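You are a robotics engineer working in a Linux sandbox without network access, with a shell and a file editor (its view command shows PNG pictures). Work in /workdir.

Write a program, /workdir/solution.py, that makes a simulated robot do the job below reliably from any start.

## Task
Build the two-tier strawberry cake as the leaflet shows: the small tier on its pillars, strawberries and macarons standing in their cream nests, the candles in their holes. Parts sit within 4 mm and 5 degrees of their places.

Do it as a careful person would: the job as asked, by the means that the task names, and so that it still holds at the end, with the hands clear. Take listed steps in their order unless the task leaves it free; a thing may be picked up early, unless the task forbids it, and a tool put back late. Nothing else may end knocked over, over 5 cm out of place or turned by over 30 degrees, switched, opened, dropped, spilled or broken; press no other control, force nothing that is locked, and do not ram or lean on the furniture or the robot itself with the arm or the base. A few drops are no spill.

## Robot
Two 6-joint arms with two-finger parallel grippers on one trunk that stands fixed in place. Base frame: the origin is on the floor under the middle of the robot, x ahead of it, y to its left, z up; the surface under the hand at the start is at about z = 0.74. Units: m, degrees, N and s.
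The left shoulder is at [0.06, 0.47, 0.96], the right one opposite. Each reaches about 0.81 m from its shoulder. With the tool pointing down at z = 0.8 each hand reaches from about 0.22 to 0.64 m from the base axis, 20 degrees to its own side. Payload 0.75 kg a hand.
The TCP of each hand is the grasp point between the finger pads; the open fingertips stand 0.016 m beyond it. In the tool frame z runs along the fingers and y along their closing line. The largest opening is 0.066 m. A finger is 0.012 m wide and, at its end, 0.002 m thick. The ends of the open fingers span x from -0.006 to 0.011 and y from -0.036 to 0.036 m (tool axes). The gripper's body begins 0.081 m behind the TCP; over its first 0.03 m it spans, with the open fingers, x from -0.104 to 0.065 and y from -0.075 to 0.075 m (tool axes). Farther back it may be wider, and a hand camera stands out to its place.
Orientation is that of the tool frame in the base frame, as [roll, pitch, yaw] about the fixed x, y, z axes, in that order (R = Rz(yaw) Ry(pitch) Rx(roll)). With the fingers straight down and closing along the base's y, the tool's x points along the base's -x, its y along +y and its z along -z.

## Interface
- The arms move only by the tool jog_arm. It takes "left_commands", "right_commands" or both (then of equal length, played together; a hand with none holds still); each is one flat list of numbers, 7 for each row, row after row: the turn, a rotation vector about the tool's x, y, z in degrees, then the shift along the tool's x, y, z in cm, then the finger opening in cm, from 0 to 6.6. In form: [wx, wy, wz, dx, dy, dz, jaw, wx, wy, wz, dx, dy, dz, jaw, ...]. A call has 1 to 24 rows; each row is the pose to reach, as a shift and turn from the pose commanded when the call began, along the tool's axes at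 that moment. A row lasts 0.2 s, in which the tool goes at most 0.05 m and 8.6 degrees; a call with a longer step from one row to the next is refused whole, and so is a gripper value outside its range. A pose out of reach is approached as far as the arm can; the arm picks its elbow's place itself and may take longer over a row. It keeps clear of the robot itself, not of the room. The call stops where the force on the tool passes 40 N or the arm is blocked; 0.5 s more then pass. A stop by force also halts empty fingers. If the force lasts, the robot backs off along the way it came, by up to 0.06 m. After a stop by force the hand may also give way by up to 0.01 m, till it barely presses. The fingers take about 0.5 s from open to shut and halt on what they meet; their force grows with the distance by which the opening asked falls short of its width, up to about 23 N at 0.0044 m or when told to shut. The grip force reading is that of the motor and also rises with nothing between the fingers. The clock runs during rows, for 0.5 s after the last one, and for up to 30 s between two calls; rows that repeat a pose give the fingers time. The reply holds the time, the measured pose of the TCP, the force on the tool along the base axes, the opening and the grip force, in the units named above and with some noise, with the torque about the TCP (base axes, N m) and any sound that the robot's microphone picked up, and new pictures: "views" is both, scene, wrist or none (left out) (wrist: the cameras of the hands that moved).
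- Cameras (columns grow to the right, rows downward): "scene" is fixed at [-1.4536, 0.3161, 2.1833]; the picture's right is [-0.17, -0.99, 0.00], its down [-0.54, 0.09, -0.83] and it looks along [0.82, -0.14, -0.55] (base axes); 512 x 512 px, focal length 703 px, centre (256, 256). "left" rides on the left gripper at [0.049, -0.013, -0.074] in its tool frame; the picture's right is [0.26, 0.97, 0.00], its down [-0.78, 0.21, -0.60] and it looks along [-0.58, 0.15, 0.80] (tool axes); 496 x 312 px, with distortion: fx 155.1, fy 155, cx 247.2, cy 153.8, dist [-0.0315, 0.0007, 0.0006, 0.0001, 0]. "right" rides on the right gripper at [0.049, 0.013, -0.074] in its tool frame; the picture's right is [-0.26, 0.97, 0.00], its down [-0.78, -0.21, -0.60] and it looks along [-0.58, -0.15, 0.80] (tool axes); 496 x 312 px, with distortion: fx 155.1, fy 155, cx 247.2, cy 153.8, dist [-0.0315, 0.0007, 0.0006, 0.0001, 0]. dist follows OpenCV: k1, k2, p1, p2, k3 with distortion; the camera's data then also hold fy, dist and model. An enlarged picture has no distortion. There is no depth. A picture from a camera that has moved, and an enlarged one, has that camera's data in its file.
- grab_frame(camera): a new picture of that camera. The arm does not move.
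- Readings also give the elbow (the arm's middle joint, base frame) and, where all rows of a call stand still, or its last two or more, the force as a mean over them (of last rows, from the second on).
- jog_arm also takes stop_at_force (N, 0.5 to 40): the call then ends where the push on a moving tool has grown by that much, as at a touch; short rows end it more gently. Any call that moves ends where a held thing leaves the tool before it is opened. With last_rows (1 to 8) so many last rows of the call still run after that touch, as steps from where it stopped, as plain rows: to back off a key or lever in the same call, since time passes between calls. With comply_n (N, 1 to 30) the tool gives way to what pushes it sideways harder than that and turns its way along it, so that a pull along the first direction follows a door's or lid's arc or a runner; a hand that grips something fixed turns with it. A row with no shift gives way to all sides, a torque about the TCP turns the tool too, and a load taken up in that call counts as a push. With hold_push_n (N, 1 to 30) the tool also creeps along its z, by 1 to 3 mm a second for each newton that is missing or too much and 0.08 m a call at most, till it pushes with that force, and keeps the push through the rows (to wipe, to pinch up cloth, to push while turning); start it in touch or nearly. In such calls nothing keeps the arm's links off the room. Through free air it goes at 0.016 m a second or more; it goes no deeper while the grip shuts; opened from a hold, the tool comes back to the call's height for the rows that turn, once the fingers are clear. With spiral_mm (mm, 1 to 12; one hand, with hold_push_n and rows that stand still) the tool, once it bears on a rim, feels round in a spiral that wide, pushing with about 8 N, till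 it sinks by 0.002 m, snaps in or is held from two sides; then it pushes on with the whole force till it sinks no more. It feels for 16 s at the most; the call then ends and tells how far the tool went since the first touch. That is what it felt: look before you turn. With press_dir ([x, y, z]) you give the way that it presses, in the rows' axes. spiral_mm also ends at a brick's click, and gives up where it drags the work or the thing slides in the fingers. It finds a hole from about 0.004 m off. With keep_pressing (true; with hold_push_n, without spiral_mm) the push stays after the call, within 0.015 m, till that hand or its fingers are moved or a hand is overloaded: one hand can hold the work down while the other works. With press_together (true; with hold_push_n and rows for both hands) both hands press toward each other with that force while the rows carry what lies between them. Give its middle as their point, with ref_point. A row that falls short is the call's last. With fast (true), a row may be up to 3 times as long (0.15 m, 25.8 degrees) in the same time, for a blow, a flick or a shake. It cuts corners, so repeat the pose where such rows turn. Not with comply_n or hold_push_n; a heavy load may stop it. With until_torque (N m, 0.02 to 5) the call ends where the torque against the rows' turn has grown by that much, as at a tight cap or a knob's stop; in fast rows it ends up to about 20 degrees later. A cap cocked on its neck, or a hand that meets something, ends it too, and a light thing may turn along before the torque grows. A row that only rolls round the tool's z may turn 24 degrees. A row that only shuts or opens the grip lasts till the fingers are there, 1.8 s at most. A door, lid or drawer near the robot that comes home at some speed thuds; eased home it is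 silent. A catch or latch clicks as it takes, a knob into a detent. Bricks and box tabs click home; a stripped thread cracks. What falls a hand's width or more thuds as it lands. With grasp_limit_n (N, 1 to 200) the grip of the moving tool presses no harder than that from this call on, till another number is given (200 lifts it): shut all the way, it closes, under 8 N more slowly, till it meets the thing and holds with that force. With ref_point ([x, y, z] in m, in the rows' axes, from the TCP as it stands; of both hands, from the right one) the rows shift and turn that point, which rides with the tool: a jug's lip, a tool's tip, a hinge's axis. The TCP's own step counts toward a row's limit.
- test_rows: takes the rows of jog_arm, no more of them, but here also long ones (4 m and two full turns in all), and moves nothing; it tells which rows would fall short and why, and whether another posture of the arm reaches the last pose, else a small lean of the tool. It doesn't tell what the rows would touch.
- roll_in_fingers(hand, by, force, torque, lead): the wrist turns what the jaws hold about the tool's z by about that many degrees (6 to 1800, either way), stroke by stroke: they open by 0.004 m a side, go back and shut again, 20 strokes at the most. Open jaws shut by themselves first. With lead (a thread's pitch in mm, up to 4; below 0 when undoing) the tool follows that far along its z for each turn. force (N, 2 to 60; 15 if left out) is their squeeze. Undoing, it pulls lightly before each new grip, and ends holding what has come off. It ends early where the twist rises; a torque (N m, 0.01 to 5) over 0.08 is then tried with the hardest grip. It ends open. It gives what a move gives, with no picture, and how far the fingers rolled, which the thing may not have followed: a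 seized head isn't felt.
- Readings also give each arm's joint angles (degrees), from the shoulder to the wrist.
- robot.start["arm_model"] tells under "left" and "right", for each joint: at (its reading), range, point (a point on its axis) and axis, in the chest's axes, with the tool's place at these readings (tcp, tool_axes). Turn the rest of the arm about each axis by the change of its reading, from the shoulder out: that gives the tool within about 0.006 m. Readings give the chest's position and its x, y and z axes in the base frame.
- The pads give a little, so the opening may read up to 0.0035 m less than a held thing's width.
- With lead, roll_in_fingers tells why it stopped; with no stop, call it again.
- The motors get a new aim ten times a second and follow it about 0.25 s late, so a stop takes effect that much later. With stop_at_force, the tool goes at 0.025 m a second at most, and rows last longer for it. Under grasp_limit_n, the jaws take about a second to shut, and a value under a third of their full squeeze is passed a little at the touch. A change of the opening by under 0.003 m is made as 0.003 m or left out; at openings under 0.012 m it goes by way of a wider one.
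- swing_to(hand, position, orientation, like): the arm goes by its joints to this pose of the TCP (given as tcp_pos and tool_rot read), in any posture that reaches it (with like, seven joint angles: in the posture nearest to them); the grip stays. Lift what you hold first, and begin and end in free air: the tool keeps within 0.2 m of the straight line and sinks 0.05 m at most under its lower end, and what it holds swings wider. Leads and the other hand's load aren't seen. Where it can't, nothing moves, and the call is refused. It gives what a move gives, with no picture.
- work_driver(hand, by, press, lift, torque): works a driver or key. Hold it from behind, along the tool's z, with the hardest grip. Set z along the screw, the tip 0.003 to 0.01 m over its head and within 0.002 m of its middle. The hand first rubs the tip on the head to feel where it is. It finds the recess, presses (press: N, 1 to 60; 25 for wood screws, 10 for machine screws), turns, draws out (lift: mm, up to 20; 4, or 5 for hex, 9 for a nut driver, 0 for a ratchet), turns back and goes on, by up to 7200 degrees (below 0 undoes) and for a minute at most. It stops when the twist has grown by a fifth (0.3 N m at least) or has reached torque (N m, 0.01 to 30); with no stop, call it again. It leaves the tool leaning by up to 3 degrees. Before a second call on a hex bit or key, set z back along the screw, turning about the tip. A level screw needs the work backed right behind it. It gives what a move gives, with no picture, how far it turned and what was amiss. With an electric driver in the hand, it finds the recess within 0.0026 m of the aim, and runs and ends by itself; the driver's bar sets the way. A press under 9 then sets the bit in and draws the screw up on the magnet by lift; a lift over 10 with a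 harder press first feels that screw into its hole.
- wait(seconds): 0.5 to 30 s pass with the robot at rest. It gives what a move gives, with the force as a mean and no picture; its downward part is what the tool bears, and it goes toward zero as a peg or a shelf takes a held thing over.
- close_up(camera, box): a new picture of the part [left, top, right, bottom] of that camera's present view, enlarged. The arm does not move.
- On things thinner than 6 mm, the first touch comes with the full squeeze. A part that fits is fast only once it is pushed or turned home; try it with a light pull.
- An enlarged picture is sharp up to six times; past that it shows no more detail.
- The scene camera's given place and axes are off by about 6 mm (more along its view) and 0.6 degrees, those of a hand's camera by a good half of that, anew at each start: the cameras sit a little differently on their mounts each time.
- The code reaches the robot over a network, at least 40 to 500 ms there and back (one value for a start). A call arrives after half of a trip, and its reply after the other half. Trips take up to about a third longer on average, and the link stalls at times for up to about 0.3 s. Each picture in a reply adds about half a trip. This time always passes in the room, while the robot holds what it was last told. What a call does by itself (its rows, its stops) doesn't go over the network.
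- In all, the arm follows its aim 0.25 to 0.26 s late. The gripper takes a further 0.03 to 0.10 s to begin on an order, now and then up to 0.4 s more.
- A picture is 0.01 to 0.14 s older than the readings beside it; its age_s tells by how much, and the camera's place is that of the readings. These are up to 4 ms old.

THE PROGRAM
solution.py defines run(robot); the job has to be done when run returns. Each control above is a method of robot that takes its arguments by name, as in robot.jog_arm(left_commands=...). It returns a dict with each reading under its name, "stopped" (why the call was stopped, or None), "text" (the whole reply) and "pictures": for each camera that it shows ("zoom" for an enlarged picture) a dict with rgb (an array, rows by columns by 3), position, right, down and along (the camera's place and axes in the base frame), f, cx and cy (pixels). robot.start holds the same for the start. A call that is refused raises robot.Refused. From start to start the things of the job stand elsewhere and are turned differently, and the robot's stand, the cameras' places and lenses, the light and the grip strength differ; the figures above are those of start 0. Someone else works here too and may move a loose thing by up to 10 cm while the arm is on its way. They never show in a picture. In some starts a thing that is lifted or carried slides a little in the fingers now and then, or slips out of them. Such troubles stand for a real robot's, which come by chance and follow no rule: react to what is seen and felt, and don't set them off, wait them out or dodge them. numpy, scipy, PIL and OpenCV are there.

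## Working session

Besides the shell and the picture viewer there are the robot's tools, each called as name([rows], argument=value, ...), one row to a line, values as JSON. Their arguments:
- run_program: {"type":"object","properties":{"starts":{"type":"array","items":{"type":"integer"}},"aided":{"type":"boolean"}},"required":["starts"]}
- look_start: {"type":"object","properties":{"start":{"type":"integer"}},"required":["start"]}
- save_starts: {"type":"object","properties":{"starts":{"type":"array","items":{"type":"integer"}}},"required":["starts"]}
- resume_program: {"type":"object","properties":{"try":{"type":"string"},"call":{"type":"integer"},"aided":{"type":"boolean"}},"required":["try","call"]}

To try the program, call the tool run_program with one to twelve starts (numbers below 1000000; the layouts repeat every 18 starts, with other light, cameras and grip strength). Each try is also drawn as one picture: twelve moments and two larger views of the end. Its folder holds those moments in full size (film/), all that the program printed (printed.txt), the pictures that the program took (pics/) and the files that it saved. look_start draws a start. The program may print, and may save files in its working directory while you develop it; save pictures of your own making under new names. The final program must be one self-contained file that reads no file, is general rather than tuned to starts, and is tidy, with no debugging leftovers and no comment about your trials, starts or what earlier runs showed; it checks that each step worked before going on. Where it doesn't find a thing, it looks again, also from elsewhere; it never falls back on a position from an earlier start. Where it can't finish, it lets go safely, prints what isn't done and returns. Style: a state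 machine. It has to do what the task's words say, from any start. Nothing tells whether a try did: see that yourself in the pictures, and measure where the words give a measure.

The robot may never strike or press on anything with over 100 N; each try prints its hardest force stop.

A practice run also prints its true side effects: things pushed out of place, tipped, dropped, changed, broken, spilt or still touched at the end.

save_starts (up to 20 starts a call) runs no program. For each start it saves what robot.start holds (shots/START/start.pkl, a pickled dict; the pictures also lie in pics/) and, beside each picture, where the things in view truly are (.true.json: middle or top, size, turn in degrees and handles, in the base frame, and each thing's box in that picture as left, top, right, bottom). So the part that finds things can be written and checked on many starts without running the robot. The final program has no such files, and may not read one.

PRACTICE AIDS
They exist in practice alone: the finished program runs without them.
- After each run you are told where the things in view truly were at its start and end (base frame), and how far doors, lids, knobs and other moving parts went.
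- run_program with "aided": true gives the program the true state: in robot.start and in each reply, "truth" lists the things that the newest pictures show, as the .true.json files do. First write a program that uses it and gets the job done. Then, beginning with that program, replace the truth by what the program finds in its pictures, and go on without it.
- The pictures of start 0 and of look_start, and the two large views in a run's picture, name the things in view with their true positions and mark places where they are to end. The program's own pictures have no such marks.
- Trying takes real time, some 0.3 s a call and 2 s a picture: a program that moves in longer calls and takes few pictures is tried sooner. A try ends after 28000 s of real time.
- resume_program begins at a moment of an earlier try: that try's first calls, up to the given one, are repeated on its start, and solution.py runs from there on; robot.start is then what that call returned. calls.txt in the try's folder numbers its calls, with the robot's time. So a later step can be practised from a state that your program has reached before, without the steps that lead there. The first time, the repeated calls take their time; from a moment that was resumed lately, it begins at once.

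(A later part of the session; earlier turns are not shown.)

View /workdir/dev/m61a.png

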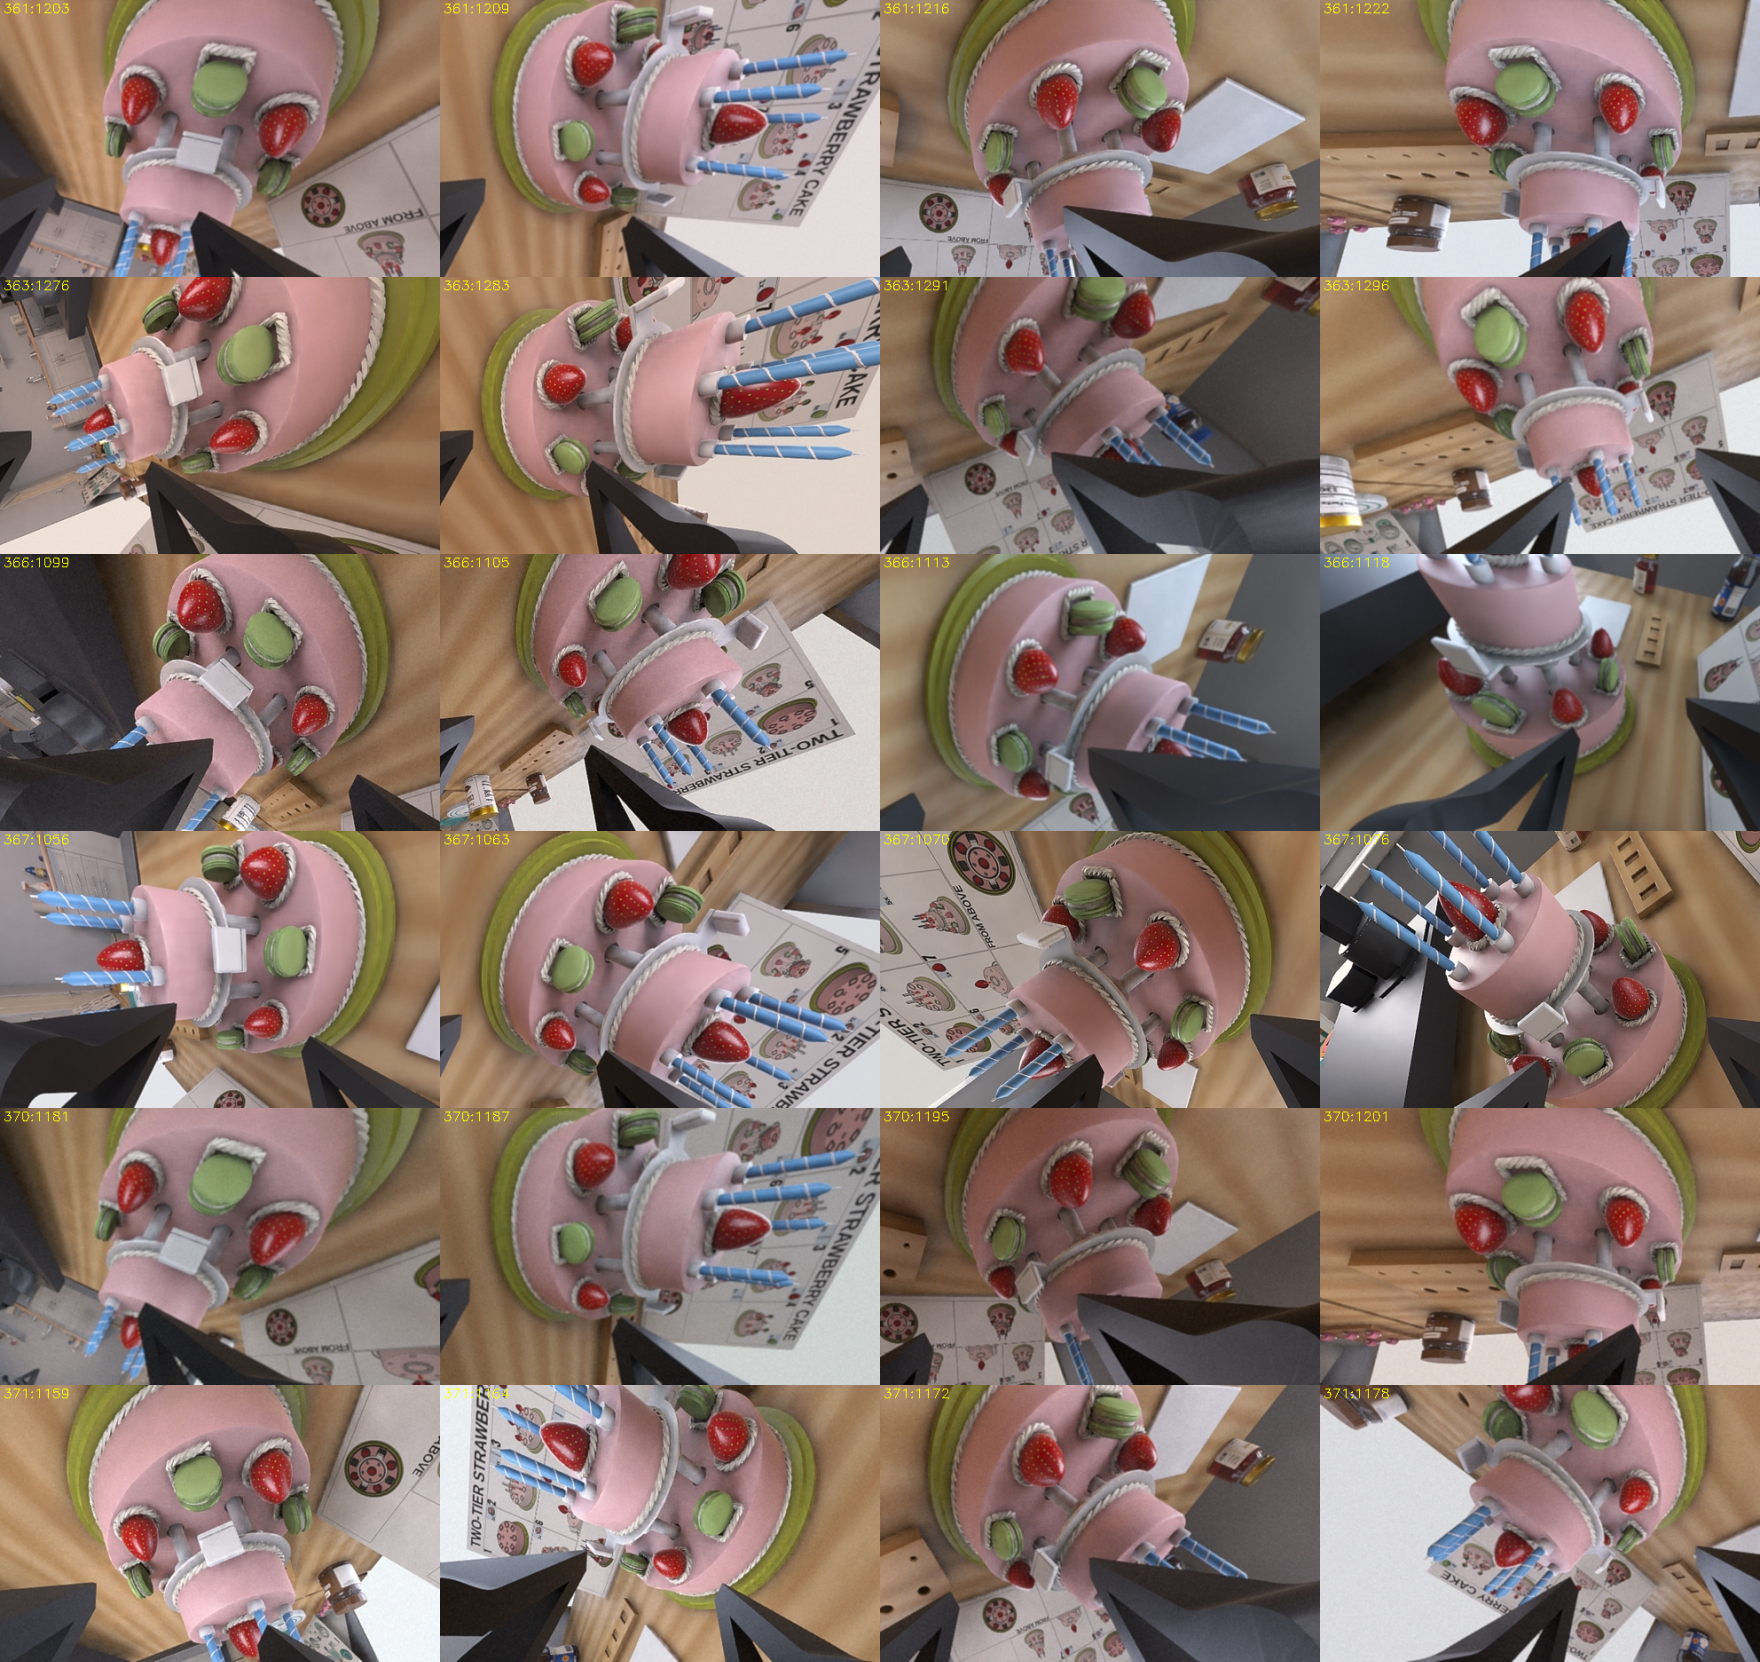

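View /workdir/dev/m61b.png

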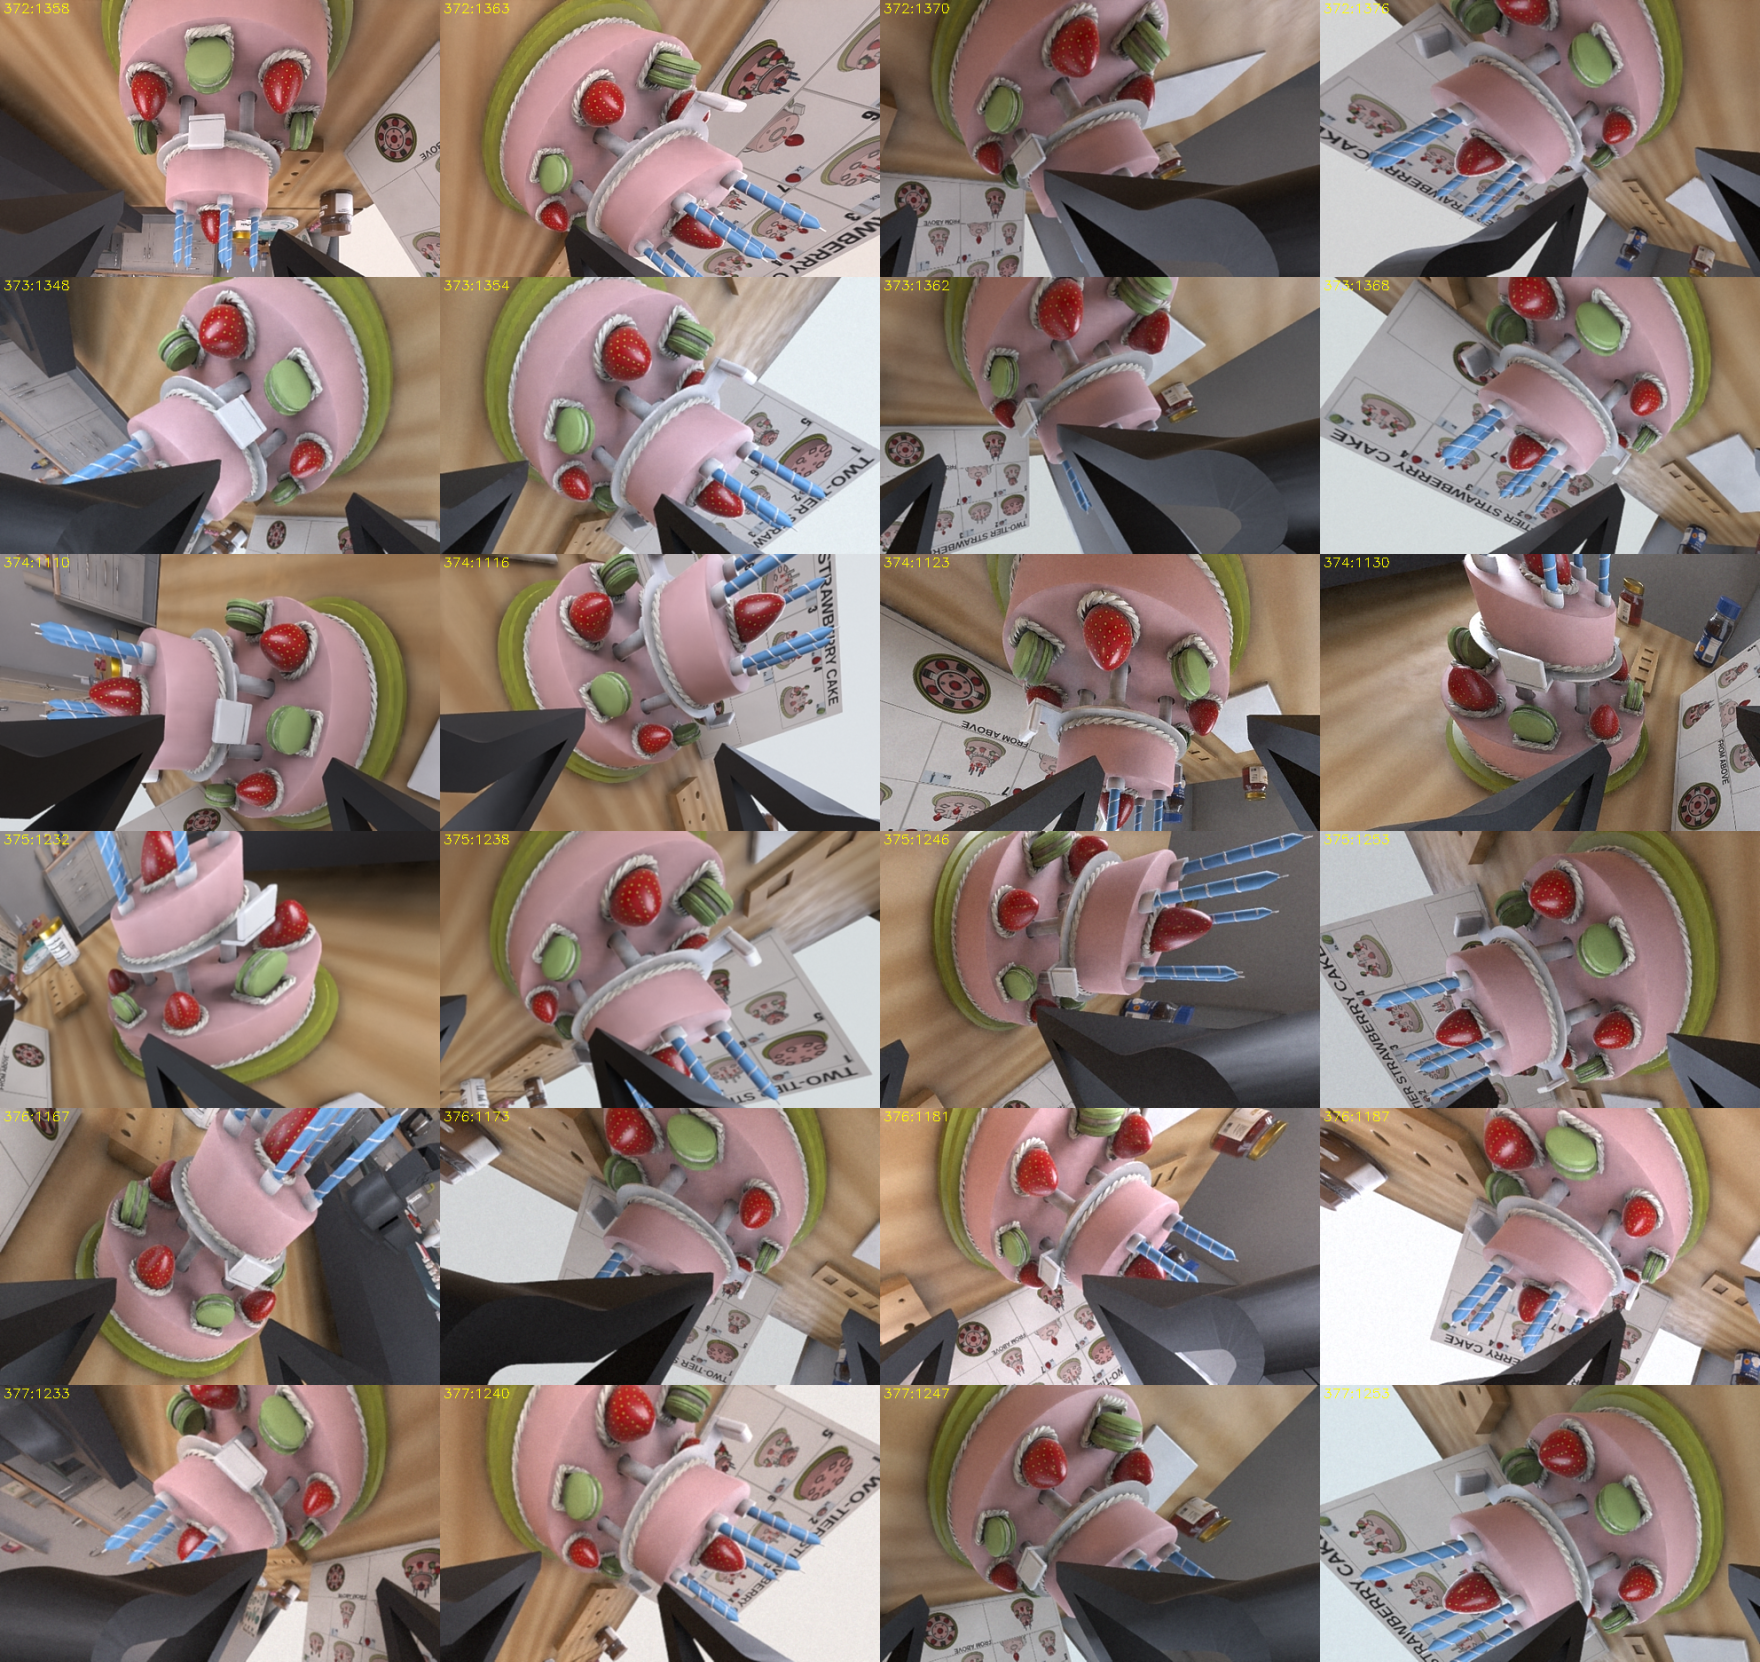

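```bash
cd /workdir && ls runs | tail -14 && ls runs/061_start361 && cat runs/061_start361/printed.txt
```

```text
059_start191
060_start194
061_start361
061_start363
061_start366
061_start367
061_start370
061_start371
061_start372
061_start373
061_start374
061_start375
061_start376
061_start377
calls.txt
film
film.png
pics
printed.txt
solution.py
grasp: a move ended early: stopped in row 12 (right hand): the held thing left the tool; the commanded pose is now the measured one
recover_held: a move ended early: stopped in row 2 (right hand): the held thing left the tool; the commanded pose is now the measured one
a strawberry has dropped
The cake is built.
```

```bash
cd /workdir && for d in runs/061_*; do echo "== $d $(cmp -s $d/solution.py solution.py && echo same-program)"; cat $d/printed.txt; tail -1 $d/calls.txt | cut -c1-140; done; ls runs/061_start361/film; wc -l solution.py; grep -n "open(\|pickle\|truth\|imwrite\|np.load\|np.save" solution.py; python3 -m pyflakes solution.py 2>&1 | head; sed -n 1,40p solution.py
```

```text
== runs/061_start361 same-program
grasp: a move ended early: stopped in row 12 (right hand): the held thing left the tool; the commanded pose is now the measured one
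recover_held: a move ended early: stopped in row 2 (right hand): the held thing left the tool; the commanded pose is now the measured one
a strawberry has dropped
The cake is built.
1200 2341.9 s jog_arm
== runs/061_start363 same-program
The cake is built.
1249 2402.9 s jog_arm
== runs/061_start366 same-program
The cake is built.
1077 2360.0 s jog_arm
== runs/061_start367 same-program
The cake is built.
1015 1862.0 s jog_arm
== runs/061_start370 same-program
carry_tier: a move ended early: stopped in row 16 (right hand): the held thing left the tool; the commanded pose is now the measured one
The cake is built.
1157 2203.1 s jog_arm
== runs/061_start371 same-program
carry_tier: a move ended early: stopped in row 10 (left hand): the held thing left the tool; the commanded pose is now the measured one
The cake is built.
1165 2345.2 s jog_arm
== runs/061_start372 same-program
insert: the strawberry cannot be made out in the left hand
insert: the strawberry could not be lined up with its seat
insert: the strawberry cannot be made out in the left hand
The cake is built.
1319 2636.2 s jog_arm
== runs/061_start373 same-program
insert: the pillar could not be lined up with its seat
slide_tier: a move ended early: stopped in row 21 (right hand): the held thing left the tool; the commanded pose is now the measured one
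reach: the strawberry is not where it was
The cake is built.
1328 2921.0 s jog_arm
== runs/061_start374 same-program
The cake is built.
1065 2191.5 s jog_arm
== runs/061_start375 same-program
slide_tier: a move ended early: stopped in row 16 (right hand): the held thing left the tool; the commanded pose is now the measured one
slide_tier: a move ended early: stopped in row 22 (right hand): the held thing left the tool; the commanded pose is now the measured one
The cake is built.
1208 2377.1 s jog_arm
== runs/061_start376 same-program
The cake is built.
1144 2289.7 s jog_arm
== runs/061_start377 same-program
insert: the strawberry could not be lined up with its seat
slide_tier: a move ended early: stopped in row 11 (right hand): the held thing left the tool; the commanded pose is now the measured one
The cake is built.
1230 2515.2 s jog_arm
00_0s.png
01_52s.png
02_114s.png
03_228s.png
04_354s.png
05_547s.png
06_797s.png
07_987s.png
08_1217s.png
09_1584s.png
10_1949s.png
11_2342s.png
2754 solution.py
python3.13: No module named pyflakes
"""Builds the two-tier strawberry cake with two arms.

The hands' cameras are calibrated on the large tier and then survey the table. A state machine (Builder, at the end)
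works through the leaflet: pillars, strawberries, macarons, the small tier, its strawberry, the candles. Each part is
measured before it is gripped, again in the hand over its seat, and once more in the seat.
"""
import copy
from collections import Counter
from contextlib import contextmanager
from itertools import islice, product

import cv2
import numpy as np
from scipy import ndimage
from scipy.optimize import least_squares
from scipy.spatial.transform import Rotation

X, Y, Z = np.eye(3)
MM = 0.001


class Trouble(Exception):
    """A step did not work; the state machine decides how to go on."""


# ---------------------------------------------------------------------------
# Poses (4 x 4 matrices; metres and degrees; most helpers work on stacks)
# ---------------------------------------------------------------------------

def norm(v):
    return np.sqrt(np.einsum('...i,...i', v, v))


def unit(v):
    return v / np.maximum(norm(v), 1e-12)[..., None]


def pose(rotation=np.eye(3), position=np.zeros(3)):
    rotation, position = np.asarray(rotation, float), np.asarray(position, float)
    T = np.zeros(np.broadcast_shapes(rotation.shape[:-2], position.shape[:-1]) + (4, 4))
```

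View /workdir/runs/061_start377/film.png

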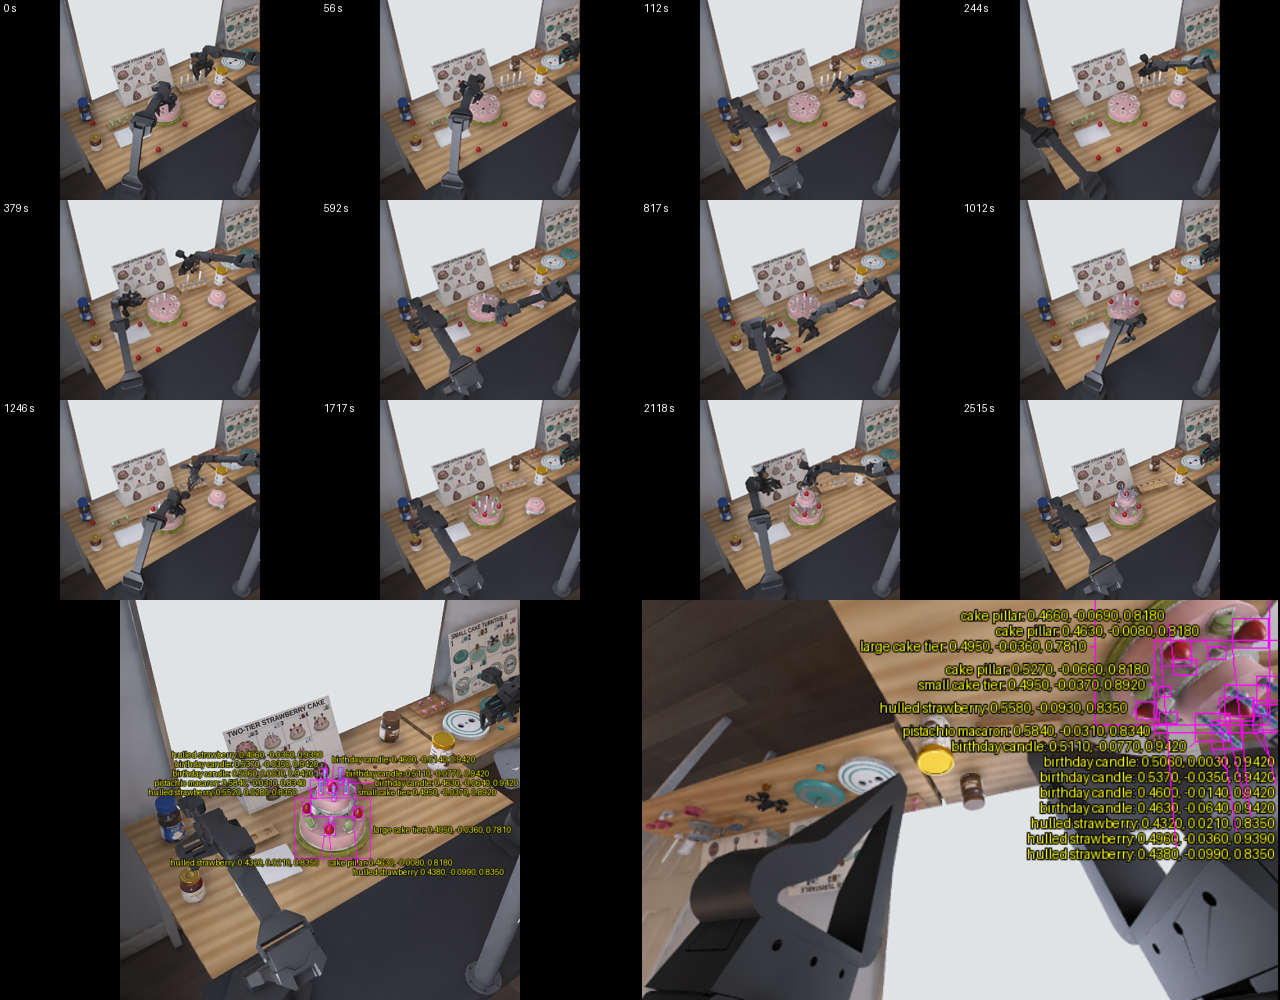

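```bash
cd /workdir && python3 - <<'E'
import cv2, numpy as np
S=[361,363,366,367,370,371,372,373,374,375,376,377]
for k in range(4):
    rows=[]
    for s in S[3*k:3*k+3]:
        im=cv2.imread(f'runs/061_start{s}/film.png')[600:,100:]
        im=cv2.resize(im,None,fx=1.5,fy=1.5,interpolation=cv2.INTER_CUBIC)
        cv2.putText(im,str(s),(5,30),0,1,(255,255,255),2)
        rows.append(im)
    cv2.imwrite(f'dev/end61_{k}.png',np.vstack(rows))
E
```

```text
(no output)
```

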